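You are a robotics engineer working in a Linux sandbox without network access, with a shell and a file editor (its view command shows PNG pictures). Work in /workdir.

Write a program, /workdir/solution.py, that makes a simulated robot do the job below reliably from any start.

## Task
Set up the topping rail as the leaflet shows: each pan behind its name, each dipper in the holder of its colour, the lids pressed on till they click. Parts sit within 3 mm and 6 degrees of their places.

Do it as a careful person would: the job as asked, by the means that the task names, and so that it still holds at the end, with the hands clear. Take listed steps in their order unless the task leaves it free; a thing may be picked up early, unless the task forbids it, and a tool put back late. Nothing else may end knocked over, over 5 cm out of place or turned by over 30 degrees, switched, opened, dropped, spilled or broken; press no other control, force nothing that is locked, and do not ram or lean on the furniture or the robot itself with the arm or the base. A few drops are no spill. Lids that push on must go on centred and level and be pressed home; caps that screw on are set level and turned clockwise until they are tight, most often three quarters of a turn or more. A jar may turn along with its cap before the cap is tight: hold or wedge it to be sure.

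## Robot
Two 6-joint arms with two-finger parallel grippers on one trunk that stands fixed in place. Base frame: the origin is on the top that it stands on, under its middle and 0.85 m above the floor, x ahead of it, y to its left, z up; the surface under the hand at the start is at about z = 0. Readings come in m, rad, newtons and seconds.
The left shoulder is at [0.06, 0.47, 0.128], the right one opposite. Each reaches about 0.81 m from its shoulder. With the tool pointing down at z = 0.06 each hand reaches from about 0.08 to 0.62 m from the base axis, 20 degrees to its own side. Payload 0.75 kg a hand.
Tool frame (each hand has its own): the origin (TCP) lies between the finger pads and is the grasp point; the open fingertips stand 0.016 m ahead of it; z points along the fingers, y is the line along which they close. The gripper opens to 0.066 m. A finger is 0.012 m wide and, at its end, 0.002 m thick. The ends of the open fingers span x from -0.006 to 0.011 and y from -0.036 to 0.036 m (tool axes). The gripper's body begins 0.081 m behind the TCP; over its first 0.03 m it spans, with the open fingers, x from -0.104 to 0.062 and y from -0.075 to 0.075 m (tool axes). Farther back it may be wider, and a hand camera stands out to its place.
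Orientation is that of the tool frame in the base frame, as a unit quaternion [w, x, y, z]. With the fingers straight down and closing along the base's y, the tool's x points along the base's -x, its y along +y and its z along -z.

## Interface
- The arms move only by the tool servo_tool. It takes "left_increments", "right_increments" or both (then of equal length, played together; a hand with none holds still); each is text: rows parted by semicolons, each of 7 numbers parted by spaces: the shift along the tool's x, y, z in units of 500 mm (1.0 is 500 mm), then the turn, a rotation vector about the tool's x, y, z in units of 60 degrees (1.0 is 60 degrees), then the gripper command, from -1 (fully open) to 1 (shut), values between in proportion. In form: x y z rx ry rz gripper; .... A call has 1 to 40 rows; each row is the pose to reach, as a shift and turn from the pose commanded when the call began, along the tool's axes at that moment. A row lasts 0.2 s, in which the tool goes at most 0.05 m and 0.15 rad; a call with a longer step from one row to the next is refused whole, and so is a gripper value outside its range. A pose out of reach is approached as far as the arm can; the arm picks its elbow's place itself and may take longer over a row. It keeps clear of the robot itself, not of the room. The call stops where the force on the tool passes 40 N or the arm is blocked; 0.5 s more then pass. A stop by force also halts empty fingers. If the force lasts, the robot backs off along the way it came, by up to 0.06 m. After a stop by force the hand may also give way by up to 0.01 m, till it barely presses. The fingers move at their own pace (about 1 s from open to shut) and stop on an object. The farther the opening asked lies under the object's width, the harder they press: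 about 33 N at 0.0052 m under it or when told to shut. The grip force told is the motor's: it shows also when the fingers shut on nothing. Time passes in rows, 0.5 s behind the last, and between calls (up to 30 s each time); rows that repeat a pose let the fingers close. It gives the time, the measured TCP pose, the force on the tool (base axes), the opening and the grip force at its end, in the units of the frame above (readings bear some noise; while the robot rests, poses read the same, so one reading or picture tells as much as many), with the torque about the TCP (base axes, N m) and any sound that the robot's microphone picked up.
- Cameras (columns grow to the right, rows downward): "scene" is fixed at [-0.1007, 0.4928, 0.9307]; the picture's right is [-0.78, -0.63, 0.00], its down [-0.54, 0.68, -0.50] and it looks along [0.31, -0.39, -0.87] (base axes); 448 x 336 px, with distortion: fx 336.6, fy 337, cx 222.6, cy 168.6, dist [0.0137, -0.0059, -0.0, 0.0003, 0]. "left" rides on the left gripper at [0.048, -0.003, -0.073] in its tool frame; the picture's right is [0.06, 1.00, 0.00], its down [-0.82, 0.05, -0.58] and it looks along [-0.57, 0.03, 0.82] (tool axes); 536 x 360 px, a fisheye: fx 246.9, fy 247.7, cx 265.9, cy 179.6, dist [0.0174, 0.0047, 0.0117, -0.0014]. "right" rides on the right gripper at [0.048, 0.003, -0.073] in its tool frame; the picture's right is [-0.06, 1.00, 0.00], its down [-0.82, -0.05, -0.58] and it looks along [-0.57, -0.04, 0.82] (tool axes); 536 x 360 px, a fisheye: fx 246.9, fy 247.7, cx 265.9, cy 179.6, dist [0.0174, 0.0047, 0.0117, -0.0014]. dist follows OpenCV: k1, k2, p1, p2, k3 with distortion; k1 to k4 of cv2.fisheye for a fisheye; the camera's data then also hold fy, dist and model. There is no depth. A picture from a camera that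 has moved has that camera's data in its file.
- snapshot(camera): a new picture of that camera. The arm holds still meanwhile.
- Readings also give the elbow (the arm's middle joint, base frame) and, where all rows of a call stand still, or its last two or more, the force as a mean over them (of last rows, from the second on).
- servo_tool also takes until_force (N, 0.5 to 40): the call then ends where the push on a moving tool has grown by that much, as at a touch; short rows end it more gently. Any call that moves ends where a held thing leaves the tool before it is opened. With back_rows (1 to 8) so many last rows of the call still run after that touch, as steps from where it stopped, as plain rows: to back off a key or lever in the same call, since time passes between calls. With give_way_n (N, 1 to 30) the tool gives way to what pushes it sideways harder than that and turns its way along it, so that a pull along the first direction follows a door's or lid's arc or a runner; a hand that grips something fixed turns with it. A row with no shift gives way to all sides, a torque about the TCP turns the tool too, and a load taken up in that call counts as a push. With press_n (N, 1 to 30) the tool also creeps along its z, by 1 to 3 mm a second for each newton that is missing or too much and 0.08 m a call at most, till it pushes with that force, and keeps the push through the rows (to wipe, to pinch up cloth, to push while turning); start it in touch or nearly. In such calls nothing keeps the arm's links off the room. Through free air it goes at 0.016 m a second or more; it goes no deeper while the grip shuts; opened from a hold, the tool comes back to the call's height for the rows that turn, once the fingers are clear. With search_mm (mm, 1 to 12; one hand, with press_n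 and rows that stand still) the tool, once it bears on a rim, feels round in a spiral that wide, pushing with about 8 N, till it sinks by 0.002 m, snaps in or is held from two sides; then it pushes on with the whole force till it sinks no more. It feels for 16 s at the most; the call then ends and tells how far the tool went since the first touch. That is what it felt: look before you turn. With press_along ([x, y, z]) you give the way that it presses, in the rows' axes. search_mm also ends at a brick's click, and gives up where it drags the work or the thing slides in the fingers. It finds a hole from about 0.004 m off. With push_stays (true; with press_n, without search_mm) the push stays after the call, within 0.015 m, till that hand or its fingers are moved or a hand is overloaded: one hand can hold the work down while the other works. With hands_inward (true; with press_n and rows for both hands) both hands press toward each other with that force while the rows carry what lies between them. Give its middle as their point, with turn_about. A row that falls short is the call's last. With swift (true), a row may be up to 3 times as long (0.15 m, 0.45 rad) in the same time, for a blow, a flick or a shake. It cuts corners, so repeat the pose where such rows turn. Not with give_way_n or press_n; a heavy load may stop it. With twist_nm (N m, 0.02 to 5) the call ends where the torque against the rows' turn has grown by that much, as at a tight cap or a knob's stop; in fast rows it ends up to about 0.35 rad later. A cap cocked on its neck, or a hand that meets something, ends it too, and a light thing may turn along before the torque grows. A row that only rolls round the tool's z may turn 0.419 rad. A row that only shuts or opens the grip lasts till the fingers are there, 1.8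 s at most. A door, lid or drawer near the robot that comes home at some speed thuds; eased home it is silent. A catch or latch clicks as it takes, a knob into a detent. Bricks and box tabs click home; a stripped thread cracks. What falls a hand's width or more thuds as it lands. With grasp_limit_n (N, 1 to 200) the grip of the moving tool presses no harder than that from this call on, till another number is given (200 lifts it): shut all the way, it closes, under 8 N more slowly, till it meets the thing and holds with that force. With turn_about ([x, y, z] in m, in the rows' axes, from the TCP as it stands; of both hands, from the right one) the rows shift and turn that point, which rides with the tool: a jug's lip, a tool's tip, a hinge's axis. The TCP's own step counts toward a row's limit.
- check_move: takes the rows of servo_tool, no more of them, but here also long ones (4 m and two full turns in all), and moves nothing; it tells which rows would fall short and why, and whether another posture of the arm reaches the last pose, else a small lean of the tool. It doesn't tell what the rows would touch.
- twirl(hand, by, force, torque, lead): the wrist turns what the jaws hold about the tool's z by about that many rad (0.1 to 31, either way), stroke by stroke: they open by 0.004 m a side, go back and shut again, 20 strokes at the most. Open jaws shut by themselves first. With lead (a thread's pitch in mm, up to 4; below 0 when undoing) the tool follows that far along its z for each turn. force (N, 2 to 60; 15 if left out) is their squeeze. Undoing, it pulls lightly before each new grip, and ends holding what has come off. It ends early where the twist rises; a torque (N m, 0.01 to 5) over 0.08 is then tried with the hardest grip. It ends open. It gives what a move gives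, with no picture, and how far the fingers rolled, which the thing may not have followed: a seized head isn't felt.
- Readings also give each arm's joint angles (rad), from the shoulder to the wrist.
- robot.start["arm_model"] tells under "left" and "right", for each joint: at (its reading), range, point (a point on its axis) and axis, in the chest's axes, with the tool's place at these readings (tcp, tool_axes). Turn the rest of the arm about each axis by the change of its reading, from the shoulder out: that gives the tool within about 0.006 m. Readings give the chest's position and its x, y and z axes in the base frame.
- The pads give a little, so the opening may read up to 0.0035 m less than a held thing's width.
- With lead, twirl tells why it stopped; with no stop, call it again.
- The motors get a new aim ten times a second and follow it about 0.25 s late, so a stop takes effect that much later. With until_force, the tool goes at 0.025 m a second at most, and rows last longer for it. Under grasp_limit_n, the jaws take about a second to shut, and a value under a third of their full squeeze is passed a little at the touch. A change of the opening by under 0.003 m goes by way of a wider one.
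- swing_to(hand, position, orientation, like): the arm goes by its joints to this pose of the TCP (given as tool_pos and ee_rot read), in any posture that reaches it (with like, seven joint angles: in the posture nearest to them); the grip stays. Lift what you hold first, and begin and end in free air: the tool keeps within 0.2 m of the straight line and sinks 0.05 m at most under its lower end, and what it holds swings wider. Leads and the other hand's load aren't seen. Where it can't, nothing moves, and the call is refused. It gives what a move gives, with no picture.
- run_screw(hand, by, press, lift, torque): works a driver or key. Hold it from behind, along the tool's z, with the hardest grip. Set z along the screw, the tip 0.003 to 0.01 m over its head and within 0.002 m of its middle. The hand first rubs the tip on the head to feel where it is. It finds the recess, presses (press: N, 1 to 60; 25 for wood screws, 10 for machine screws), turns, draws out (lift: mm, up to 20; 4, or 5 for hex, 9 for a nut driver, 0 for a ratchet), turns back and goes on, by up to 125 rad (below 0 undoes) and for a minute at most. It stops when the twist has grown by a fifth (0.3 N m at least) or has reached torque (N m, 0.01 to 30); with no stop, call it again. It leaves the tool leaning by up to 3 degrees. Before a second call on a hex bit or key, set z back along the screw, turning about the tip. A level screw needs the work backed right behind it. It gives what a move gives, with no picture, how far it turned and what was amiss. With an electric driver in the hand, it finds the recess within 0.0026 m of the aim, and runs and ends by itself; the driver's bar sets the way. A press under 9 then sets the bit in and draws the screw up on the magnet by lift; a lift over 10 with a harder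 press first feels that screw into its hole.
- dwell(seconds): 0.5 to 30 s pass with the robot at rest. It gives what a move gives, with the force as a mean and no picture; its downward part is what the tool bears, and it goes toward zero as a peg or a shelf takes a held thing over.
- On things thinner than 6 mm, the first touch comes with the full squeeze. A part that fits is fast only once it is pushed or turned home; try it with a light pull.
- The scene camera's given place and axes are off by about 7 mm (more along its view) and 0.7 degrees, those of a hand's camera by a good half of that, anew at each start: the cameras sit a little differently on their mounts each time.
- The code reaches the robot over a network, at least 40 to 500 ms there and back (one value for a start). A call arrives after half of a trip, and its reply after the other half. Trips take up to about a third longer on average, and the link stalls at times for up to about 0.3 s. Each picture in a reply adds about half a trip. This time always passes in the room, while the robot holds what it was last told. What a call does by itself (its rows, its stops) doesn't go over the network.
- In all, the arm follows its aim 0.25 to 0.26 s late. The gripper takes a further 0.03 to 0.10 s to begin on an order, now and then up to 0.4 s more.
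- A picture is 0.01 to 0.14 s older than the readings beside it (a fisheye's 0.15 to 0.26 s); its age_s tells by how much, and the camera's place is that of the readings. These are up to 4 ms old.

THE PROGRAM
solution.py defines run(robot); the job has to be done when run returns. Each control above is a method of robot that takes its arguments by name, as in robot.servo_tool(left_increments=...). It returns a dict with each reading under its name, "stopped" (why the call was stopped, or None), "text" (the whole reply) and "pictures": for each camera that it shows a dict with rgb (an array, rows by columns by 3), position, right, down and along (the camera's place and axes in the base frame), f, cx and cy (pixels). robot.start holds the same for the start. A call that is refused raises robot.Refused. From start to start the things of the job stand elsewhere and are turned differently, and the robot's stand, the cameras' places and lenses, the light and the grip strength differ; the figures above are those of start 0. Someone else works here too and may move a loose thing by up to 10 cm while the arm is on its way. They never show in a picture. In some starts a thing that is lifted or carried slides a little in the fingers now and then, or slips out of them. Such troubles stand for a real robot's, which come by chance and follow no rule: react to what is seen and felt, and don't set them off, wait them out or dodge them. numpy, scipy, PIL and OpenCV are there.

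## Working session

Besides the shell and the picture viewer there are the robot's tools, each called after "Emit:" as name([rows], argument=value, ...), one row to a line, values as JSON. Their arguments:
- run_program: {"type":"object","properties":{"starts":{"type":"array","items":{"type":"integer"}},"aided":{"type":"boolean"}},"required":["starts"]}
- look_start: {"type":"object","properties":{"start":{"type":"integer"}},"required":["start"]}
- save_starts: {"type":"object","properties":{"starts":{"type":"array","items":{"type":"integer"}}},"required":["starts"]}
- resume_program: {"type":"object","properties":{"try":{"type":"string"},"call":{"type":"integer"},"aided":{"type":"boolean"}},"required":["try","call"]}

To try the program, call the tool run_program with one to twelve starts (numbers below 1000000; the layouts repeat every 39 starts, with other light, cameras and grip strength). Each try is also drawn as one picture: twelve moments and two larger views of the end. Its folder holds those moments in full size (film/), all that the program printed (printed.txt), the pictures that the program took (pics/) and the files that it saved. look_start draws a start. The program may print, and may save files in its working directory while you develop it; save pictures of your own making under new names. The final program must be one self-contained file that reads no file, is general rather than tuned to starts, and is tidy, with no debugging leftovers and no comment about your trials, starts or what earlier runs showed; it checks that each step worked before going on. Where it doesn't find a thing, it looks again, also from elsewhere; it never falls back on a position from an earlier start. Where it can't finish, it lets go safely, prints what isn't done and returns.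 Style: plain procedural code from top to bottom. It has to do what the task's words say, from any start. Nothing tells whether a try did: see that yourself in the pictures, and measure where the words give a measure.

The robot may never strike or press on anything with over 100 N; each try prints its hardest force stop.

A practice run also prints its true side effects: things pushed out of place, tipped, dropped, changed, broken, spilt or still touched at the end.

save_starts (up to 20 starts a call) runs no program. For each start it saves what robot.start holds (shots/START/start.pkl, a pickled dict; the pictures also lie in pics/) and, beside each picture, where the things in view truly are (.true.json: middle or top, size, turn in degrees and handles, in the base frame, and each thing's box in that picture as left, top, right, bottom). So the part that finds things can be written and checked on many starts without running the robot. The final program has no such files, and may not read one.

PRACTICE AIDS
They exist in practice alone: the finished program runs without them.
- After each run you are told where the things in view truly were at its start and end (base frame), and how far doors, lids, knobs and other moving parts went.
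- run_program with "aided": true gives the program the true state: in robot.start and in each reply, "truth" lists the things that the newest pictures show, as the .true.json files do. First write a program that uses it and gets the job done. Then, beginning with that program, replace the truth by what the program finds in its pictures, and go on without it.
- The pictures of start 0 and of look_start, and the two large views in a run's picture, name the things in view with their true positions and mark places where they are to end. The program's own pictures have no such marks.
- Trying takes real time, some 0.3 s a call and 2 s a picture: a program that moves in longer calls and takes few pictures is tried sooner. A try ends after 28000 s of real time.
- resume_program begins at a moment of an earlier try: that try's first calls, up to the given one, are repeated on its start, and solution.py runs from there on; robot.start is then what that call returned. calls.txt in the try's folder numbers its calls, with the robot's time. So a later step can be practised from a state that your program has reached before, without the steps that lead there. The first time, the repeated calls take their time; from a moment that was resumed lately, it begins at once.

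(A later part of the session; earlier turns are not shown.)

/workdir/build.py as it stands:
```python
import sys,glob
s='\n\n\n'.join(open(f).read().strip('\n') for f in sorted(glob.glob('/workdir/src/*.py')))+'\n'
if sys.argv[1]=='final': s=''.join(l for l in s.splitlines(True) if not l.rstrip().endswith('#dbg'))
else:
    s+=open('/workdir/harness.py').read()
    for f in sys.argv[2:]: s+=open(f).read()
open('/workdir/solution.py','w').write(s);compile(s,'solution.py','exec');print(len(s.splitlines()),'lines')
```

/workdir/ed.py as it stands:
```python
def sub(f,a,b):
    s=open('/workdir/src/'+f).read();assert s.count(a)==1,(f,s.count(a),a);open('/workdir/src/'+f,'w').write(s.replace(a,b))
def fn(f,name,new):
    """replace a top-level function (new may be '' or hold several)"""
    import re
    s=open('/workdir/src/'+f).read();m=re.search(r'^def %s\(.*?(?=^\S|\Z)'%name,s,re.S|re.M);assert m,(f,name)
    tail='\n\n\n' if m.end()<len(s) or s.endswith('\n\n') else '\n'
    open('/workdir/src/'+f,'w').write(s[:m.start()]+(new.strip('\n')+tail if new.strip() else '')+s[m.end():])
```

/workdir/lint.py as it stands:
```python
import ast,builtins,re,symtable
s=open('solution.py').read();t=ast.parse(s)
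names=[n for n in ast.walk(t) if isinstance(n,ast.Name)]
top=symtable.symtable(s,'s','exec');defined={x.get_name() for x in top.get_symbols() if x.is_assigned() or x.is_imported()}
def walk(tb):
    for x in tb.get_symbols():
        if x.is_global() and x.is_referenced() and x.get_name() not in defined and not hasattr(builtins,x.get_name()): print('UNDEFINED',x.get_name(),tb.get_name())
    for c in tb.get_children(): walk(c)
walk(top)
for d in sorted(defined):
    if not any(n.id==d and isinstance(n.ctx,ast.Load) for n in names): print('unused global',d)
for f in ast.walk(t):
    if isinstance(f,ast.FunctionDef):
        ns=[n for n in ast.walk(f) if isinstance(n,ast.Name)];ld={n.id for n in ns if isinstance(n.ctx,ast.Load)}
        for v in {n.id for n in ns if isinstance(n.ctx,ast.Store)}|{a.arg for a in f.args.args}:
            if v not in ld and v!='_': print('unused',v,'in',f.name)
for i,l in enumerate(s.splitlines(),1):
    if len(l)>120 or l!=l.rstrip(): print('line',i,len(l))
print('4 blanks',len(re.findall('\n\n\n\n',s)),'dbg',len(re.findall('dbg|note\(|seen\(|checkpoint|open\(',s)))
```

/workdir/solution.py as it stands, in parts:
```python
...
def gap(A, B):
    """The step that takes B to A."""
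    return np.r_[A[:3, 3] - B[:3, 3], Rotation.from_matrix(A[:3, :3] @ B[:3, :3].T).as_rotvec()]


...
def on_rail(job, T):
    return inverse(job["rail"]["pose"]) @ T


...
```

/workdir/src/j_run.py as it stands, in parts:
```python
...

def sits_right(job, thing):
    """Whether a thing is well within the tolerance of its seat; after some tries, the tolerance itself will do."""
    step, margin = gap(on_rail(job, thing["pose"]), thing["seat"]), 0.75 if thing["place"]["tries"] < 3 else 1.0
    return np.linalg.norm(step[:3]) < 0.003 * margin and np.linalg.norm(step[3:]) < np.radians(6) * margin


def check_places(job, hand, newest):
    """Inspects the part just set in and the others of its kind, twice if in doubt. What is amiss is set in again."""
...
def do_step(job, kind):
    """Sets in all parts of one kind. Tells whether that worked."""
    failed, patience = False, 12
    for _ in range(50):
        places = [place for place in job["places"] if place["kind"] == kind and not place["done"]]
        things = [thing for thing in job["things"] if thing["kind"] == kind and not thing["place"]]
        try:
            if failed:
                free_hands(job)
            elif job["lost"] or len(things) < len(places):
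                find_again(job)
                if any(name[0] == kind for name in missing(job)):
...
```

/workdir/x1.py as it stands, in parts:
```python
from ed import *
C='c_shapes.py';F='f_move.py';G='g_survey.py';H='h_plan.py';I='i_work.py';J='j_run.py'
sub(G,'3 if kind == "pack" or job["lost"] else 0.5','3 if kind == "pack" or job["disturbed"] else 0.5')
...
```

```bash
cd /workdir && export OMP_NUM_THREADS=1 OPENBLAS_NUM_THREADS=1 && python - <<'E'
from ed import *
fn('j_run.py','sits_right','''
def sits_right(job, thing):
    """Whether a thing is well within the tolerance of its seat; after some tries, the tolerance itself will do."""
    step = gap(on_rail(job, thing["pose"]), thing["seat"])
    margin = 0.75 if thing["place"]["tries"] < (7 if thing["kind"] == "pack" else 3) else 1.0
    return np.linalg.norm(step[:3]) < 0.003 * margin and np.linalg.norm(step[3:]) < np.radians(6) * margin
''')
sub('j_run.py','for _ in range(50):','for _ in range(80):')
E
python build.py final && python lint.py && cp solution.py final_v3.py && diff final_v2.py final_v3.py
```

```text
1989 lines
unused global run
4 blanks 0 dbg 0
1208,1209c1208,1211
<         fits.append(fit(best_views(views, RAIL, T, others), RAIL, T, spread_of(0.004, 0.0007, 0.15, 1.5), others))
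<     T, _, share = max(fits, key=lambda found: found[2])
---
>         best = best_views(views, RAIL, T, others)
>         if sum(len(visible_edges(view, RAIL, T, others)[0]) for view in best) > 150:
>             fits.append(fit(best, RAIL, T, spread_of(0.004, 0.0007, 0.15, 1.5), others))
>     T, _, share = max(fits, key=lambda found: found[2], default=(rail["pose"], None, 0.0))
1353a1356,1361
> def faces_rail(job, hand, T):
>     """Whether the hand's camera has enough of the rail before it to measure it, with the tool at T."""
>     sights = unit(carry(inverse(T @ MOUNT[hand]) @ job["rail"]["pose"], RAIL["edges"][:, :3]))
>     return np.mean(sights[:, 2] > 0.75) > 0.1
> 
> 
1363,1364c1371,1374
<             costs[i, j] = (awkwardness(job, hand, T, waiting_pose(job, kind, T), opening, boxes[hand], 0.0009)
<                            + 20 * (T - seat @ grip["tool"])[2, 3] + grip["cost"])
---
>             waiting = waiting_pose(job, kind, T)
>             if faces_rail(job, hand, waiting):
>                 costs[i, j] = (awkwardness(job, hand, T, waiting, opening, boxes[hand], 0.0009)
>                                + 20 * (T - seat @ grip["tool"])[2, 3] + grip["cost"])
1867c1877,1878
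<     step, margin = gap(on_rail(job, thing["pose"]), thing["seat"]), 0.75 if thing["place"]["tries"] < 3 else 1.0
---
>     step = gap(on_rail(job, thing["pose"]), thing["seat"])
>     margin = 0.75 if thing["place"]["tries"] < (7 if thing["kind"] == "pack" else 3) else 1.0
1928c1939
<     for _ in range(50):
---
>     for _ in range(80):
/workdir/lint.py:19: SyntaxWarning: invalid escape sequence '\('
  print('4 blanks',len(re.findall('\n\n\n\n',s)),'dbg',len(re.findall('dbg|note\(|seen\(|checkpoint|open\(',s)))
```

Emit:
run_program(starts=[188,189,190,191,192,197,206,214,223,224,225,199], aided=false)

```text
start 188: the program ran to its end; ended at 1249 s after 564 calls; force stops 0; side effects: none; picture: runs/028_start188/film.png
truly, at the start (base frame, m): topping rail middle [0.32, -0.021, 0.043], turned -89.0 degrees; tapioca pan middle [0.445, 0.24, 0.033], turned -84.0 degrees; dipper middle [0.284, -0.259, 0.064], turned -82.0 degrees; mango jelly pan middle [0.28, 0.368, 0.033], turned -88.0 degrees; dipper middle [0.346, -0.251, 0.064], turned -82.0 degrees; red bean pan middle [0.436, 0.369, 0.033], turned -85.0 degrees; dipper middle [0.223, -0.267, 0.064], turned -82.0 degrees; ice pack middle [0.33, 0.236, 0.017], turned -86.0 degrees; support bar middle [0.28, -0.318, 0.013], turned -82.0 degrees; ice pack middle [0.134, 0.058, 0.011], turned 118.0 degrees; support bar middle [0.137, -0.135, 0.007], turned 47.0 degrees; pan lid middle [0.436, -0.293, 0.02], turned -82.0 degrees; pan lid middle [0.452, -0.414, 0.02], turned -82.0 degrees; pan lid middle [0.296, -0.442, 0.02], turned -82.0 degrees; right topping tray middle [0.355, -0.354, 0.005], turned -82.0 degrees; left topping tray middle [0.36, 0.304, 0.005], turned -86.0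 degrees
truly, at the end (base frame, m): topping rail middle [0.32, -0.021, 0.043], turned -89.0 degrees; tapioca pan middle [0.345, 0.068, 0.062], turned 91.0 degrees; dipper middle [0.261, 0.068, 0.08], turned -89.0 degrees; mango jelly pan middle [0.347, -0.022, 0.062], turned 91.0 degrees; dipper middle [0.261, -0.023, 0.08], turned -89.0 degrees; red bean pan middle [0.351, -0.112, 0.062], turned 91.0 degrees; dipper middle [0.266, -0.113, 0.08], turned -88.0 degrees; ice pack middle [0.348, 0.041, 0.017], turned -89.0 degrees; support bar middle [0.347, 0.024, 0.078], turned -89.0 degrees; ice pack middle [0.349, -0.087, 0.017], turned -88.0 degrees; support bar middle [0.349, -0.066, 0.078], turned -89.0 degrees; pan lid middle [0.347, -0.022, 0.096], turned -89.0 degrees; pan lid middle [0.345, 0.068, 0.096], turned 91.0 degrees; pan lid middle [0.351, -0.112, 0.096], turned 91.0 degrees; right topping tray middle [0.355, -0.354, 0.005], turned -82.0 degrees; left topping tray middle [0.36, 0.304, 0.005], turned -86.0 degrees
truly, parts that move: middle bench drawer slides from 0 (shut) to 340 (open) mm: 0 at the start, 0 to 0 on the way, 0 at the end; coffee scale tare key slides from 0 (shut) to 2 (open) mm: -0 at the start, -0 to -0 on the way, -0 at the end; coffee scale power key slides from 0 (shut) to 2 (open) mm: -0 at the start, -0 to -0 on the way, -0 at the end
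The rail is set up.

start 189: the program ran to its end; ended at 1602 s after 639 calls; force stops 0; side effects: none; picture: runs/028_start189/film.png
truly, at the start (base frame, m): topping rail middle [0.291, -0.11, 0.043], turned -90.0 degrees; tapioca pan middle [0.404, 0.17, 0.033], turned -84.0 degrees; dipper middle [0.27, -0.323, 0.064], turned -93.0 degrees; mango jelly pan middle [0.239, 0.299, 0.033], turned -88.0 degrees; dipper middle [0.332, -0.326, 0.064], turned -93.0 degrees; red bean pan middle [0.395, 0.3, 0.033], turned -85.0 degrees; dipper middle [0.209, -0.319, 0.064], turned -93.0 degrees; ice pack middle [0.469, -0.044, 0.011], turned 87.0 degrees; support bar middle [0.239, -0.393, 0.013], turned 122.0 degrees; ice pack middle [0.113, 0.005, 0.011], turned -97.0 degrees; support bar middle [0.467, -0.221, 0.007], turned -2.0 degrees; pan lid middle [0.413, -0.384, 0.02], turned -93.0 degrees; pan lid middle [0.389, -0.498, 0.02], turned -86.0 degrees; pan lid middle [0.248, -0.505, 0.02], turned -93.0 degrees; water pitcher lid middle [0.616, 0.438, 0.288], turned -111.0 degrees; water pitcher middle [0.599, 0.444, 0.15], turned -111.0 degrees
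truly, at the end (base frame, m): topping rail middle [0.291, -0.11, 0.043], turned -90.0 degrees; tapioca pan middle [0.319, -0.021, 0.062], turned -90.0 degrees; dipper middle [0.233, -0.022, 0.08], turned -90.0 degrees; mango jelly pan middle [0.318, -0.109, 0.062], turned 90.0 degrees; dipper middle [0.232, -0.11, 0.08], turned -90.0 degrees; red bean pan middle [0.317, -0.201, 0.062], turned 90.0 degrees; dipper middle [0.232, -0.2, 0.08], turned -91.0 degrees; support bar middle [0.319, -0.065, 0.078], turned -90.0 degrees; ice pack middle [0.318, -0.048, 0.017], turned -90.0 degrees; support bar middle [0.319, -0.155, 0.078], turned 90.0 degrees; pan lid middle [0.319, -0.021, 0.096], turned -90.0 degrees; pan lid middle [0.318, -0.109, 0.096], turned 90.0 degrees; pan lid middle [0.317, -0.201, 0.096], turned 90.0 degrees; right topping tray middle [0.322, -0.429, 0.005], turned -93.0 degrees; water pitcher lid middle [0.616, 0.438, 0.288], turned -111.0 degrees; left topping tray middle [0.319, 0.234, 0.005], turned -86.0 degrees
truly, parts that move: middle bench drawer slides from 0 (shut) to 340 (open) mm: 0 at the start, 0 to 0 on the way, 0 at the end; coffee scale tare key slides from 0 (shut) to 2 (open) mm: -0 at the start, -0 to -0 on the way, -0 at the end; pocket scale tare key slides from 0 (shut) to 2 (open) mm: -0 at the start, -0 to -0 on the way, -0 at the end; right bench drawer slides from 0 (shut) to 340 (open) mm: 0 at the start, 0 to 0 on the way, 0 at the end
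Trying again, as the lid isn't where it was.
The rail is set up.

start 190: the program ran to its end; ended at 1406 s after 657 calls; force stops 0; side effects: none; picture: runs/028_start190/film.png
truly, at the start (base frame, m): topping rail middle [0.354, 0.03, 0.043], turned -89.0 degrees; tapioca pan middle [0.416, 0.302, 0.033], turned -80.0 degrees; dipper middle [0.297, -0.18, 0.064], turned -89.0 degrees; mango jelly pan middle [0.244, 0.419, 0.033], turned -84.0 degrees; dipper middle [0.359, -0.179, 0.064], turned -89.0 degrees; red bean pan middle [0.399, 0.43, 0.033], turned -81.0 degrees; dipper middle [0.235, -0.182, 0.064], turned -89.0 degrees; ice pack middle [0.302, 0.291, 0.017], turned -82.0 degrees; support bar middle [0.131, -0.212, 0.007], turned -148.0 degrees; ice pack middle [0.146, -0.013, 0.011], turned -49.0 degrees; support bar middle [0.279, -0.281, 0.013], turned 95.0 degrees; pan lid middle [0.445, -0.229, 0.02], turned -89.0 degrees; pan lid middle [0.448, -0.351, 0.02], turned -89.0 degrees; pan lid middle [0.29, -0.363, 0.02], turned -89.0 degrees; right topping tray middle [0.358, -0.282, 0.005], turned -89.0 degrees; left topping tray middle [0.328, 0.36, 0.005], turned -82.0 degrees
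truly, at the end (base frame, m): topping rail middle [0.354, 0.03, 0.043], turned -89.0 degrees; tapioca pan middle [0.381, 0.12, 0.062], turned 91.0 degrees; dipper middle [0.296, 0.117, 0.08], turned -90.0 degrees; mango jelly pan middle [0.382, 0.029, 0.062], turned 91.0 degrees; dipper middle [0.297, 0.028, 0.08], turned -89.0 degrees; red bean pan middle [0.383, -0.061, 0.062], turned -89.0 degrees; dipper middle [0.298, -0.061, 0.08], turned -89.0 degrees; ice pack middle [0.381, 0.092, 0.017], turned -88.0 degrees; support bar middle [0.382, 0.075, 0.078], turned -89.0 degrees; ice pack middle [0.384, -0.035, 0.017], turned -89.0 degrees; support bar middle [0.383, -0.015, 0.078], turned 91.0 degrees; pan lid middle [0.381, 0.12, 0.096], turned 91.0 degrees; pan lid middle [0.383, -0.061, 0.096], turned -89.0 degrees; pan lid middle [0.382, 0.029, 0.096], turned -89.0 degrees; left topping tray middle [0.328, 0.36, 0.005], turned -82.0 degrees; right topping tray middle [0.358, -0.282, 0.005], turned -89.0 degrees
truly, parts that move: middle bench drawer slides from 0 (shut) to 340 (open) mm: 0 at the start, 0 to 0 on the way, 0 at the end; coffee scale tare key slides from 0 (shut) to 2 (open) mm: -0 at the start, -0 to -0 on the way, -0 at the end; coffee scale power key slides from 0 (shut) to 2 (open) mm: -0 at the start, -0 to -0 on the way, -0 at the end
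Trying again, as the pan isn't where it was.
Trying again, as the pan can't be set in with this grip.
The rail is set up.

start 191: the program ran to its end; ended at 1440 s after 620 calls; force stops 0; side effects: none; picture: runs/028_start191/film.png
truly, at the start (base frame, m): topping rail middle [0.343, 0.032, 0.043], turned -87.0 degrees; tapioca pan middle [0.433, 0.295, 0.033], turned -82.0 degrees; dipper middle [0.314, -0.166, 0.064], turned -90.0 degrees; mango jelly pan middle [0.249, 0.429, 0.033], turned 139.0 degrees; dipper middle [0.376, -0.166, 0.064], turned -90.0 degrees; red bean pan middle [0.42, 0.425, 0.033], turned -83.0 degrees; dipper middle [0.252, -0.167, 0.064], turned -90.0 degrees; ice pack middle [0.318, 0.288, 0.017], turned -84.0 degrees; support bar middle [0.51, -0.042, 0.007], turned 178.0 degrees; ice pack middle [0.14, 0.09, 0.011], turned -39.0 degrees; support bar middle [0.346, -0.512, 0.007], turned 55.0 degrees; pan lid middle [0.46, -0.218, 0.02], turned -90.0 degrees; pan lid middle [0.461, -0.34, 0.02], turned -90.0 degrees; pan lid middle [0.303, -0.349, 0.02], turned -90.0 degrees; right topping tray middle [0.372, -0.269, 0.005], turned -90.0 degrees; left topping tray middle [0.346, 0.357, 0.005], turned -84.0 degrees
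truly, at the end (base frame, m): topping rail middle [0.343, 0.032, 0.043], turned -87.0 degrees; tapioca pan middle [0.366, 0.122, 0.062], turned 93.0 degrees; dipper middle [0.28, 0.119, 0.08], turned -88.0 degrees; mango jelly pan middle [0.37, 0.033, 0.062], turned 93.0 degrees; dipper middle [0.284, 0.031, 0.08], turned -87.0 degrees; red bean pan middle [0.374, -0.058, 0.062], turned -88.0 degrees; dipper middle [0.288, -0.061, 0.08], turned -87.0 degrees; support bar middle [0.368, 0.077, 0.078], turned 93.0 degrees; support bar middle [0.373, -0.012, 0.078], turned -87.0 degrees; pan lid middle [0.37, 0.033, 0.096], turned -87.0 degrees; pan lid middle [0.374, -0.058, 0.096], turned -87.0 degrees; pan lid middle [0.366, 0.122, 0.096], turned -87.0 degrees; left topping tray middle [0.346, 0.357, 0.005], turned -84.0 degrees; right topping tray middle [0.372, -0.269, 0.005], turned -90.0 degrees; water pitcher lid middle [0.616, 0.588, 0.288], turned -111.0 degrees; water pitcher middle [0.599, 0.594, 0.15], turned -111.0 degrees
truly, parts that move: middle bench drawer slides from 0 (shut) to 340 (open) mm: 0 at the start, 0 to 0 on the way, 0 at the end; coffee scale power key slides from 0 (shut) to 2 (open) mm: -0 at the start, -0 to -0 on the way, -0 at the end; coffee scale tare key slides from 0 (shut) to 2 (open) mm: -0 at the start, -0 to -0 on the way, -0 at the end; pocket scale power key slides from 0 (shut) to 2 (open) mm: -0 at the start, -0 to -0 on the way, -0 at the end
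Trying again, as the bar isn't where it was.
Trying again, as the right arm was stopped: out of reach.
The rail is set up.

start 192: the program ran to its end; ended at 1380 s after 637 calls; force stops 0; side effects: none; picture: runs/028_start192/film.png
truly, at the start (base frame, m): topping rail middle [0.327, 0.034, 0.043], turned -95.0 degrees; tapioca pan middle [0.428, 0.292, 0.033], turned -91.0 degrees; dipper middle [0.303, -0.188, 0.064], turned -97.0 degrees; mango jelly pan middle [0.282, 0.441, 0.033], turned -95.0 degrees; dipper middle [0.364, -0.195, 0.064], turned -97.0 degrees; red bean pan middle [0.436, 0.422, 0.033], turned -92.0 degrees; dipper middle [0.241, -0.18, 0.064], turned -97.0 degrees; ice pack middle [0.104, -0.006, 0.011], turned 71.0 degrees; support bar middle [0.495, -0.047, 0.007], turned 142.0 degrees; ice pack middle [0.269, 0.318, 0.017], turned -17.0 degrees; support bar middle [0.279, -0.286, 0.013], turned -97.0 degrees; pan lid middle [0.441, -0.258, 0.02], turned -97.0 degrees; pan lid middle [0.414, -0.385, 0.02], turned -87.0 degrees; pan lid middle [0.269, -0.368, 0.02], turned -97.0 degrees; right topping tray middle [0.348, -0.297, 0.005], turned -97.0 degrees; left topping tray middle [0.352, 0.367, 0.005], turned -93.0 degrees
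truly, at the end (base frame, m): topping rail middle [0.327, 0.034, 0.043], turned -95.0 degrees; tapioca pan middle [0.362, 0.121, 0.062], turned 85.0 degrees; dipper middle [0.276, 0.128, 0.08], turned -95.0 degrees; mango jelly pan middle [0.354, 0.031, 0.062], turned 85.0 degrees; dipper middle [0.269, 0.039, 0.08], turned -94.0 degrees; red bean pan middle [0.347, -0.059, 0.062], turned 85.0 degrees; dipper middle [0.262, -0.051, 0.08], turned -94.0 degrees; ice pack middle [0.348, -0.034, 0.017], turned -95.0 degrees; support bar middle [0.358, 0.077, 0.078], turned -95.0 degrees; ice pack middle [0.358, 0.092, 0.017], turned -95.0 degrees; support bar middle [0.351, -0.014, 0.078], turned 85.0 degrees; pan lid middle [0.347, -0.059, 0.096], turned 85.0 degrees; pan lid middle [0.354, 0.031, 0.096], turned 85.0 degrees; pan lid middle [0.362, 0.121, 0.096], turned -95.0 degrees; left topping tray middle [0.352, 0.367, 0.005], turned -93.0 degrees; right topping tray middle [0.348, -0.297, 0.005], turned -97.0 degrees
truly, parts that move: middle bench drawer slides from 0 (shut) to 340 (open) mm: 0 at the start, 0 to 0 on the way, 0 at the end; coffee scale tare key slides from 0 (shut) to 2 (open) mm: -0 at the start, -0 to -0 on the way, -0 at the end; coffee scale power key slides from 0 (shut) to 2 (open) mm: -0 at the start, -0 to -0 on the way, -0 at the end
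The rail is set up.

start 197: the program ran to its end; ended at 1653 s after 716 calls; force stops 0; side effects: none; picture: runs/028_start197/film.png
truly, at the start (base frame, m): topping rail middle [0.35, 0.044, 0.043], turned -90.0 degrees; tapioca pan middle [0.456, 0.28, 0.033], turned -25.0 degrees; dipper middle [0.265, -0.15, 0.064], turned -92.0 degrees; mango jelly pan middle [0.28, 0.415, 0.033], turned -89.0 degrees; dipper middle [0.327, -0.152, 0.064], turned -92.0 degrees; red bean pan middle [0.435, 0.414, 0.033], turned -86.0 degrees; dipper middle [0.203, -0.148, 0.064], turned -92.0 degrees; ice pack middle [0.057, 0.29, 0.011], turned 103.0 degrees; support bar middle [0.576, -0.356, 0.007], turned -45.0 degrees; ice pack middle [0.112, 0.138, 0.011], turned -140.0 degrees; support bar middle [0.23, -0.261, 0.013], turned 95.0 degrees; pan lid middle [0.409, -0.209, 0.02], turned -92.0 degrees; pan lid middle [0.404, -0.33, 0.02], turned -92.0 degrees; pan lid middle [0.246, -0.333, 0.02], turned -92.0 degrees; right topping tray middle [0.319, -0.255, 0.005], turned -92.0 degrees; left topping tray middle [0.358, 0.35, 0.005], turned -87.0 degrees
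truly, at the end (base frame, m): topping rail middle [0.35, 0.044, 0.043], turned -90.0 degrees; tapioca pan middle [0.377, 0.134, 0.062], turned 90.0 degrees; dipper middle [0.29, 0.135, 0.08], turned -90.0 degrees; mango jelly pan middle [0.377, 0.043, 0.062], turned -90.0 degrees; dipper middle [0.293, 0.044, 0.08], turned -90.0 degrees; red bean pan middle [0.377, -0.046, 0.062], turned 90.0 degrees; dipper middle [0.292, -0.045, 0.08], turned -90.0 degrees; ice pack middle [0.378, 0.104, 0.017], turned -90.0 degrees; support bar middle [0.378, 0.089, 0.078], turned -90.0 degrees; ice pack middle [0.377, -0.021, 0.017], turned -91.0 degrees; support bar middle [0.377, -0.001, 0.078], turned -90.0 degrees; pan lid middle [0.377, 0.043, 0.096], turned -90.0 degrees; pan lid middle [0.377, 0.134, 0.096], turned 89.0 degrees; pan lid middle [0.377, -0.046, 0.096], turned 90.0 degrees; left topping tray middle [0.358, 0.35, 0.005], turned -87.0 degrees; right topping tray middle [0.319, -0.255, 0.005], turned -92.0 degrees
truly, parts that move: middle bench drawer slides from 0 (shut) to 340 (open) mm: 0 at the start, 0 to 0 on the way, 0 at the end; coffee scale tare key slides from 0 (shut) to 2 (open) mm: -0 at the start, -0 to -0 on the way, -0 at the end; coffee scale power key slides from 0 (shut) to 2 (open) mm: -0 at the start, -0 to -0 on the way, -0 at the end; pocket scale tare key slides from 0 (shut) to 2 (open) mm: -0 at the start, -0 to -0 on the way, -0 at the end
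Trying again, as the left arm was stopped: stopped in row 8 (left hand): the held thing left the tool; the commanded pose is now the measured one.
The rail is set up.

start 206: the program ran to its end; ended at 1333 s after 579 calls; force stops 0; side effects: none; picture: runs/028_start206/film.png
truly, at the start (base frame, m): topping rail middle [0.327, 0.036, 0.043], turned 99.0 degrees; tapioca pan middle [0.455, 0.272, 0.033], turned -90.0 degrees; dipper middle [0.287, -0.162, 0.064], turned -90.0 degrees; mango jelly pan middle [0.305, 0.418, 0.033], turned -94.0 degrees; dipper middle [0.349, -0.162, 0.064], turned -90.0 degrees; red bean pan middle [0.46, 0.402, 0.033], turned -91.0 degrees; dipper middle [0.225, -0.162, 0.064], turned -90.0 degrees; ice pack middle [0.096, 0.101, 0.011], turned -21.0 degrees; support bar middle [0.275, -0.22, 0.013], turned -90.0 degrees; ice pack middle [0.263, 0.284, 0.017], turned -92.0 degrees; support bar middle [0.145, -0.081, 0.007], turned 21.0 degrees; pan lid middle [0.433, -0.215, 0.02], turned -90.0 degrees; pan lid middle [0.433, -0.337, 0.02], turned -90.0 degrees; pan lid middle [0.275, -0.345, 0.02], turned -90.0 degrees; right topping tray middle [0.345, -0.265, 0.005], turned -90.0 degrees; left topping tray middle [0.378, 0.345, 0.005], turned -92.0 degrees
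truly, at the end (base frame, m): topping rail middle [0.327, 0.036, 0.043], turned 99.0 degrees; tapioca pan middle [0.313, -0.059, 0.062], turned -81.0 degrees; dipper middle [0.398, -0.044, 0.08], turned 99.0 degrees; mango jelly pan middle [0.299, 0.032, 0.062], turned -81.0 degrees; dipper middle [0.384, 0.045, 0.08], turned 101.0 degrees; red bean pan middle [0.286, 0.12, 0.062], turned -81.0 degrees; dipper middle [0.369, 0.134, 0.08], turned 98.0 degrees; ice pack middle [0.289, 0.096, 0.017], turned 99.0 degrees; support bar middle [0.292, 0.076, 0.078], turned -81.0 degrees; ice pack middle [0.311, -0.029, 0.017], turned 99.0 degrees; support bar middle [0.306, -0.013, 0.078], turned 99.0 degrees; pan lid middle [0.286, 0.12, 0.096], turned -81.0 degrees; pan lid middle [0.313, -0.059, 0.096], turned -81.0 degrees; pan lid middle [0.299, 0.032, 0.096], turned -81.0 degrees; left topping tray middle [0.378, 0.345, 0.005], turned -92.0 degrees; right topping tray middle [0.345, -0.265, 0.005], turned -90.0 degrees
truly, parts that move: middle bench drawer slides from 0 (shut) to 340 (open) mm: 0 at the start, 0 to 0 on the way, 0 at the end; coffee scale power key slides from 0 (shut) to 2 (open) mm: -0 at the start, -0 to -0 on the way, -0 at the end; coffee scale tare key slides from 0 (shut) to 2 (open) mm: -0 at the start, -0 to -0 on the way, -0 at the end
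The rail is set up.

start 214: the program ran to its end; ended at 1686 s after 685 calls; force stops 1, the hardest at 40 N; side effects: none; picture: runs/028_start214/film.png
truly, at the start (base frame, m): topping rail middle [0.324, 0.013, 0.043], turned 178.0 degrees; tapioca pan middle [0.44, 0.265, 0.033], turned -89.0 degrees; dipper middle [0.271, -0.183, 0.064], turned -102.0 degrees; mango jelly pan middle [0.286, 0.407, 0.033], turned -93.0 degrees; dipper middle [0.331, -0.196, 0.064], turned -102.0 degrees; red bean pan middle [0.441, 0.395, 0.033], turned -90.0 degrees; dipper middle [0.21, -0.171, 0.064], turned -102.0 degrees; ice pack middle [0.325, 0.271, 0.017], turned -91.0 degrees; support bar middle [0.614, -0.222, 0.007], turned 30.0 degrees; ice pack middle [0.072, 0.159, 0.011], turned -77.0 degrees; support bar middle [0.217, -0.271, 0.013], turned 64.0 degrees; pan lid middle [0.402, -0.266, 0.02], turned -102.0 degrees; pan lid middle [0.377, -0.385, 0.02], turned -102.0 degrees; pan lid middle [0.221, -0.36, 0.02], turned -102.0 degrees; right topping tray middle [0.306, -0.296, 0.005], turned -102.0 degrees; left topping tray middle [0.36, 0.336, 0.005], turned -91.0 degrees
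truly, at the end (base frame, m): topping rail middle [0.324, 0.013, 0.043], turned 178.0 degrees; tapioca pan middle [0.412, -0.018, 0.062], turned 178.0 degrees; dipper middle [0.415, 0.068, 0.08], turned 178.0 degrees; mango jelly pan middle [0.322, -0.016, 0.062], turned 178.0 degrees; dipper middle [0.326, 0.072, 0.08], turned 178.0 degrees; red bean pan middle [0.232, -0.013, 0.062], turned 178.0 degrees; dipper middle [0.236, 0.074, 0.08], turned 179.0 degrees; ice pack middle [0.259, -0.013, 0.017], turned 178.0 degrees; support bar middle [0.278, -0.013, 0.078], turned 178.0 degrees; ice pack middle [0.382, -0.016, 0.017], turned 177.0 degrees; support bar middle [0.368, -0.016, 0.078], turned -2.0 degrees; pan lid middle [0.232, -0.013, 0.096], turned -2.0 degrees; pan lid middle [0.322, -0.016, 0.096], turned 178.0 degrees; pan lid middle [0.412, -0.018, 0.096], turned 178.0 degrees; left topping tray middle [0.36, 0.336, 0.005], turned -91.0 degrees; right topping tray middle [0.306, -0.296, 0.005], turned -102.0 degrees
truly, parts that move: middle bench drawer slides from 0 (shut) to 340 (open) mm: 0 at the start, 0 to 0 on the way, 0 at the end; coffee scale tare key slides from 0 (shut) to 2 (open) mm: -0 at the start, -0 to -0 on the way, -0 at the end; coffee scale power key slides from 0 (shut) to 2 (open) mm: -0 at the start, -0 to -0 on the way, -0 at the end; pocket scale tare key slides from 0 (shut) to 2 (open) mm: -0 at the start, -0 to -0 on the way, -0 at the end
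Trying again, as the left arm was stopped: stopped in row 10 (left hand): the force on the tool passed its limit at 40 N (the readings are from after the stop); the commanded pose is now the measured one.
The rail is set up.

start 223: the program ran to its end; ended at 1120 s after 468 calls; force stops 4, the hardest at 45 N; side effects: scale big was pushed out of place; scale small was pushed out of place; picture: runs/028_start223/film.png
truly, at the start (base frame, m): topping rail middle [0.266, -0.049, 0.043], turned -21.0 degrees; tapioca pan middle [0.399, 0.196, 0.033], turned -82.0 degrees; dipper middle [0.219, -0.312, 0.064], turned -87.0 degrees; mango jelly pan middle [0.231, 0.32, 0.033], turned -86.0 degrees; dipper middle [0.281, -0.308, 0.064], turned -87.0 degrees; red bean pan middle [0.387, 0.325, 0.033], turned -83.0 degrees; dipper middle [0.157, -0.316, 0.064], turned -87.0 degrees; ice pack middle [0.266, 0.225, 0.017], turned -176.0 degrees; support bar middle [0.211, -0.37, 0.013], turned -87.0 degrees; ice pack middle [0.036, 0.2, 0.011], turned 122.0 degrees; support bar middle [0.066, -0.345, 0.007], turned -95.0 degrees; pan lid middle [0.368, -0.356, 0.02], turned -87.0 degrees; pan lid middle [0.376, -0.478, 0.02], turned -87.0 degrees; pan lid middle [0.237, -0.48, 0.02], turned 41.0 degrees; left topping tray middle [0.313, 0.258, 0.005], turned -84.0 degrees; topping rail leaflet middle [0.605, -0.058, 0.133], turned -93.0 degrees
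truly, at the end (base frame, m): topping rail middle [0.266, -0.049, 0.043], turned -21.0 degrees; tapioca pan middle [0.399, 0.196, 0.033], turned -82.0 degrees; dipper middle [0.219, -0.312, 0.064], turned -87.0 degrees; mango jelly pan middle [0.231, 0.32, 0.033], turned -86.0 degrees; dipper middle [0.281, -0.308, 0.064], turned -87.0 degrees; red bean pan middle [0.387, 0.325, 0.033], turned -83.0 degrees; dipper middle [0.157, -0.316, 0.064], turned -87.0 degrees; ice pack middle [0.217, -0.002, 0.017], turned -21.0 degrees; support bar middle [0.234, -0.007, 0.078], turned -20.0 degrees; ice pack middle [0.337, -0.045, 0.017], turned -20.0 degrees; support bar middle [0.066, -0.345, 0.007], turned -95.0 degrees; pan lid middle [0.368, -0.356, 0.02], turned -87.0 degrees; pan lid middle [0.376, -0.478, 0.02], turned -87.0 degrees; pan lid middle [0.237, -0.48, 0.02], turned 41.0 degrees; right topping tray middle [0.284, -0.411, 0.005], turned -87.0 degrees; water pitcher lid middle [0.566, 0.488, 0.288], turned -111.0 degrees
truly, parts that move: coffee scale tare key slides from 0 (shut) to 2 (open) mm: -0 at the start, -0 to -0 on the way, -0 at the end; pocket scale tare key slides from 0 (shut) to 2 (open) mm: -0 at the start, -0 to -0 on the way, -0 at the end; middle bench drawer slides from 0 (shut) to 340 (open) mm: 0 at the start, 0 to 0 on the way, 0 at the end; coffee scale power key slides from 0 (shut) to 2 (open) mm: -0 at the start, -0 to -0 on the way, -0 at the end; pocket scale power key slides from 0 (shut) to 2 (open) mm: -0 at the start, -0 to -0 on the way, -0 at the end
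Trying again, as the right arm was stopped: out of reach.
Trying again, as no hand can bring the bar to its place.
Trying again, as no hand can bring the bar to its place.
Trying again, as the right arm was stopped: stopped in row 18 (right hand): the force on the tool passed its limit at 42 N (the readings are from after the stop); the commanded pose is now the measured one.
Trying again, as the right hand doesn't get to its goal.
Trying again, as the right arm was stopped: stopped in row 13 (right hand): the force on the tool passed its limit at 40 N (the readings are from after the stop); the commanded pose is now the measured one.
Trying again, as the right arm was stopped: stopped in row 7 (right hand): the force on the tool passed its limit at 40 N (the readings are from after the stop); the commanded pose is now the measured one.
Giving up, as the right arm was stopped: stopped in row 15 (right hand): the force on the tool passed its limit at 45 N (the readings are from after the stop); the commanded pose is now the measured one.
Not in place: bar, black pan, yellow pan, red pan, lid, lid, lid, black dipper, yellow dipper, red dipper.

start 224: the program ran to its end; ended at 1322 s after 618 calls; force stops 0; side effects: none; picture: runs/028_start224/film.png
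truly, at the start (base frame, m): topping rail middle [0.364, 0.036, 0.043], turned -94.0 degrees; tapioca pan middle [0.425, 0.275, 0.033], turned -88.0 degrees; dipper middle [0.287, -0.162, 0.064], turned -90.0 degrees; mango jelly pan middle [0.27, 0.415, 0.033], turned -92.0 degrees; dipper middle [0.349, -0.162, 0.064], turned -90.0 degrees; red bean pan middle [0.425, 0.405, 0.033], turned -89.0 degrees; dipper middle [0.225, -0.162, 0.064], turned -90.0 degrees; ice pack middle [0.31, 0.28, 0.017], turned -90.0 degrees; support bar middle [0.14, -0.197, 0.007], turned 155.0 degrees; ice pack middle [0.131, 0.058, 0.011], turned 150.0 degrees; support bar middle [0.319, -0.479, 0.007], turned -65.0 degrees; pan lid middle [0.45, -0.207, 0.02], turned -2.0 degrees; pan lid middle [0.433, -0.337, 0.02], turned -90.0 degrees; pan lid middle [0.275, -0.345, 0.02], turned -90.0 degrees; right topping tray middle [0.345, -0.265, 0.005], turned -90.0 degrees; left topping tray middle [0.345, 0.345, 0.005], turned -90.0 degrees
truly, at the end (base frame, m): topping rail middle [0.365, 0.036, 0.043], turned -94.0 degrees; tapioca pan middle [0.398, 0.126, 0.062], turned 86.0 degrees; dipper middle [0.313, 0.128, 0.08], turned -93.0 degrees; mango jelly pan middle [0.393, 0.033, 0.062], turned -94.0 degrees; dipper middle [0.306, 0.04, 0.08], turned -94.0 degrees; red bean pan middle [0.385, -0.056, 0.062], turned -94.0 degrees; dipper middle [0.301, -0.05, 0.08], turned -93.0 degrees; ice pack middle [0.395, 0.096, 0.017], turned -94.0 degrees; support bar middle [0.396, 0.08, 0.078], turned -94.0 degrees; ice pack middle [0.388, -0.03, 0.017], turned -94.0 degrees; support bar middle [0.389, -0.011, 0.078], turned 86.0 degrees; pan lid middle [0.385, -0.056, 0.096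], turned -94.0 degrees; pan lid middle [0.398, 0.126, 0.096], turned 86.0 degrees; pan lid middle [0.393, 0.033, 0.096], turned -94.0 degrees; left topping tray middle [0.345, 0.345, 0.005], turned -90.0 degrees; right topping tray middle [0.345, -0.265, 0.005], turned -90.0 degrees
truly, parts that move: middle bench drawer slides from 0 (shut) to 340 (open) mm: 0 at the start, 0 to 0 on the way, 0 at the end; coffee scale power key slides from 0 (shut) to 2 (open) mm: -0 at the start, -0 to -0 on the way, -0 at the end; coffee scale tare key slides from 0 (shut) to 2 (open) mm: -0 at the start, -0 to -0 on the way, -0 at the end
The rail is set up.

start 225: the program ran to its end; ended at 1491 s after 696 calls; force stops 0; side effects: none; picture: runs/028_start225/film.png
truly, at the start (base frame, m): topping rail middle [0.344, 0.05, 0.043], turned -87.0 degrees; tapioca pan middle [0.438, 0.286, 0.033], turned -92.0 degrees; dipper middle [0.254, -0.179, 0.064], turned -92.0 degrees; mango jelly pan middle [0.294, 0.438, 0.033], turned -96.0 degrees; dipper middle [0.316, -0.181, 0.064], turned -92.0 degrees; red bean pan middle [0.448, 0.416, 0.033], turned -93.0 degrees; dipper middle [0.192, -0.177, 0.064], turned -92.0 degrees; ice pack middle [0.499, 0.135, 0.011], turned -101.0 degrees; support bar middle [0.203, -0.065, 0.007], turned 20.0 degrees; ice pack middle [0.073, 0.102, 0.011], turned -1.0 degrees; support bar middle [0.239, -0.279, 0.013], turned -92.0 degrees; pan lid middle [0.398, -0.237, 0.02], turned -92.0 degrees; pan lid middle [0.394, -0.359, 0.02], turned -92.0 degrees; pan lid middle [0.236, -0.362, 0.02], turned -92.0 degrees; right topping tray middle [0.309, -0.284, 0.005], turned -92.0 degrees; left topping tray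 middle [0.363, 0.362, 0.005], turned -94.0 degrees
truly, at the end (base frame, m): topping rail middle [0.344, 0.05, 0.043], turned -87.0 degrees; tapioca pan middle [0.368, 0.141, 0.062], turned 93.0 degrees; dipper middle [0.281, 0.137, 0.08], turned -87.0 degrees; mango jelly pan middle [0.371, 0.051, 0.062], turned 93.0 degrees; dipper middle [0.286, 0.046, 0.08], turned -87.0 degrees; red bean pan middle [0.375, -0.04, 0.062], turned -87.0 degrees; dipper middle [0.291, -0.043, 0.08], turned -87.0 degrees; ice pack middle [0.368, 0.111, 0.017], turned -87.0 degrees; support bar middle [0.369, 0.095, 0.078], turned -87.0 degrees; ice pack middle [0.374, -0.013, 0.017], turned -86.0 degrees; support bar middle [0.374, 0.006, 0.078], turned 93.0 degrees; pan lid middle [0.368, 0.141, 0.096], turned 93.0 degrees; pan lid middle [0.371, 0.051, 0.096], turned -87.0 degrees; pan lid middle [0.375, -0.04, 0.096], turned 93.0 degrees; left topping tray middle [0.363, 0.362, 0.005], turned -94.0 degrees; right topping tray middle [0.309, -0.284, 0.005], turned -92.0 degrees
truly, parts that move: middle bench drawer slides from 0 (shut) to 340 (open) mm: 0 at the start, 0 to 0 on the way, 0 at the end; coffee scale power key slides from 0 (shut) to 2 (open) mm: -0 at the start, -0 to -0 on the way, -0 at the end; coffee scale tare key slides from 0 (shut) to 2 (open) mm: -0 at the start, -0 to -0 on the way, -0 at the end
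The rail is set up.

start 199: the program ran to its end; ended at 1357 s after 588 calls; force stops 0; side effects: none; picture: runs/028_start199/film.png
truly, at the start (base frame, m): topping rail middle [0.341, 0.039, 0.043], turned -89.0 degrees; tapioca pan middle [0.399, 0.304, 0.033], turned -87.0 degrees; dipper middle [0.29, -0.187, 0.064], turned -87.0 degrees; mango jelly pan middle [0.242, 0.442, 0.033], turned -91.0 degrees; dipper middle [0.352, -0.184, 0.064], turned -87.0 degrees; red bean pan middle [0.397, 0.434, 0.033], turned -88.0 degrees; dipper middle [0.228, -0.19, 0.064], turned -87.0 degrees; ice pack middle [0.284, 0.307, 0.017], turned -89.0 degrees; support bar middle [0.291, -0.278, 0.013], turned -110.0 degrees; ice pack middle [0.142, 0.111, 0.011], turned 112.0 degrees; support bar middle [0.158, -0.101, 0.007], turned 2.0 degrees; pan lid middle [0.438, -0.233, 0.02], turned -87.0 degrees; pan lid middle [0.444, -0.355, 0.02], turned -87.0 degrees; pan lid middle [0.287, -0.371, 0.02], turned -87.0 degrees; right topping tray middle [0.353, -0.287, 0.005], turned -87.0 degrees; topping rail leaflet middle [0.636, 0.109, 0.133], turned -87.0 degrees
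truly, at the end (base frame, m): topping rail middle [0.341, 0.039, 0.043], turned -89.0 degrees; tapioca pan middle [0.367, 0.131, 0.062], turned 92.0 degrees; dipper middle [0.281, 0.128, 0.08], turned -89.0 degrees; mango jelly pan middle [0.368, 0.039, 0.062], turned 92.0 degrees; dipper middle [0.284, 0.039, 0.08], turned -89.0 degrees; red bean pan middle [0.371, -0.051, 0.062], turned -88.0 degrees; dipper middle [0.285, -0.052, 0.08], turned -88.0 degrees; ice pack middle [0.369, 0.101, 0.017], turned -90.0 degrees; support bar middle [0.37, -0.005, 0.078], turned 91.0 degrees; ice pack middle [0.371, -0.025, 0.017], turned -89.0 degrees; support bar middle [0.368, 0.085, 0.078], turned -88.0 degrees; pan lid middle [0.371, -0.051, 0.096], turned -88.0 degrees; pan lid middle [0.367, 0.131, 0.096], turned 92.0 degrees; pan lid middle [0.368, 0.039, 0.096], turned -89.0 degrees; left topping tray middle [0.318, 0.373, 0.005], turned -89.0 degrees; right topping tray middle [0.353, -0.287, 0.005], turned -87.0 degrees
truly, parts that move: middle bench drawer slides from 0 (shut) to 340 (open) mm: 0 at the start, 0 to 0 on the way, 0 at the end; coffee scale tare key slides from 0 (shut) to 2 (open) mm: -0 at the start, -0 to -0 on the way, -0 at the end; coffee scale power key slides from 0 (shut) to 2 (open) mm: -0 at the start, -0 to -0 on the way, -0 at the end
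The rail is set up.
```

View /workdir/runs/028_start223/film.png

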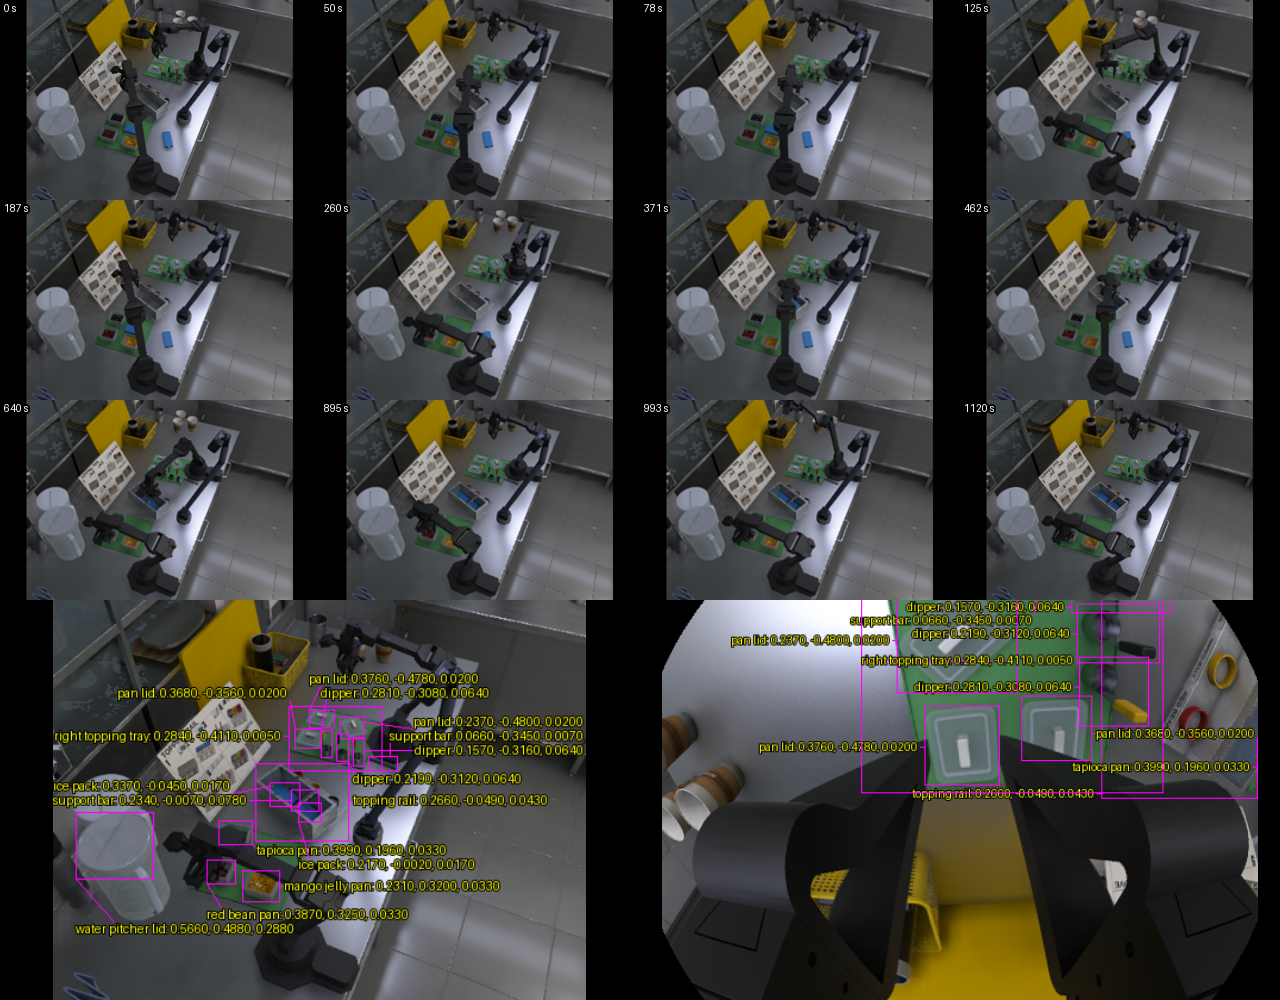

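```bash
cd /workdir; ls runs/028_start223 | head; cat runs/028_start223/printed.txt; sed -n 1,3p runs/028_start223/calls.txt | cut -c1-300; wc -l runs/028_start223/calls.txt; cat pz.py
```

```text
calls.txt
film
film.png
pics
printed.txt
solution.py
Trying again, as the right arm was stopped: out of reach.
Trying again, as no hand can bring the bar to its place.
Trying again, as no hand can bring the bar to its place.
Trying again, as the right arm was stopped: stopped in row 18 (right hand): the force on the tool passed its limit at 42 N (the readings are from after the stop); the commanded pose is now the measured one.
Trying again, as the right hand doesn't get to its goal.
Trying again, as the right arm was stopped: stopped in row 13 (right hand): the force on the tool passed its limit at 40 N (the readings are from after the stop); the commanded pose is now the measured one.
Trying again, as the right arm was stopped: stopped in row 7 (right hand): the force on the tool passed its limit at 40 N (the readings are from after the stop); the commanded pose is now the measured one.
Giving up, as the right arm was stopped: stopped in row 15 (right hand): the force on the tool passed its limit at 45 N (the readings are from after the stop); the commanded pose is now the measured one.
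Not in place: bar, black pan, yellow pan, red pan, lid, lid, lid, black dipper, yellow dipper, red dipper.
1 3.5 s servo_tool
2 8.2 s servo_tool
3 11.5 s servo_tool
468 runs/028_start223/calls.txt
from lib import *
import json
def pics(run):
    F=sorted([f for f in glob.glob(f'runs/{run}/pics/*.png') if '/000_' not in f],key=lambda f:int(f.split('/')[-1].split('_')[0]))
    C=[l.split() for l in open(f'runs/{run}/calls.txt') if 'snapshot' in l]
    return list(zip(C[::-1],F[::-1]))[::-1]
if __name__=='__main__':
    run=sys.argv[1];P=pics(run)
    if sys.argv[2]=='list':
        o=[]
        for c,f in P:
            if not int(sys.argv[3])<=int(c[0])<=int(sys.argv[4]): continue
            d=json.load(open(f[:-3]+'json'));h='left' if 'left' in f else 'right'
            T=pose(d['position'],np.c_[d['right'],d['down'],d['along']])@inverse(MOUNT[h])
            o.append('%s%s(%d,%d,%d)'%(c[0],h[0],*(T[:3,3]*1e3)))
        print(' '.join(o))
    else:
        ims=[]
        for c,f in P:
            if c[0] in sys.argv[2:]:
                im=np.uint8((cv2.imread(f)/255.)**.7*255);cv2.putText(im,c[0],(3,14),0,.5,(0,255,255),1);ims.append(im)
        cv2.imwrite('v/a.png',mont(ims,min(3,len(ims))))
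```

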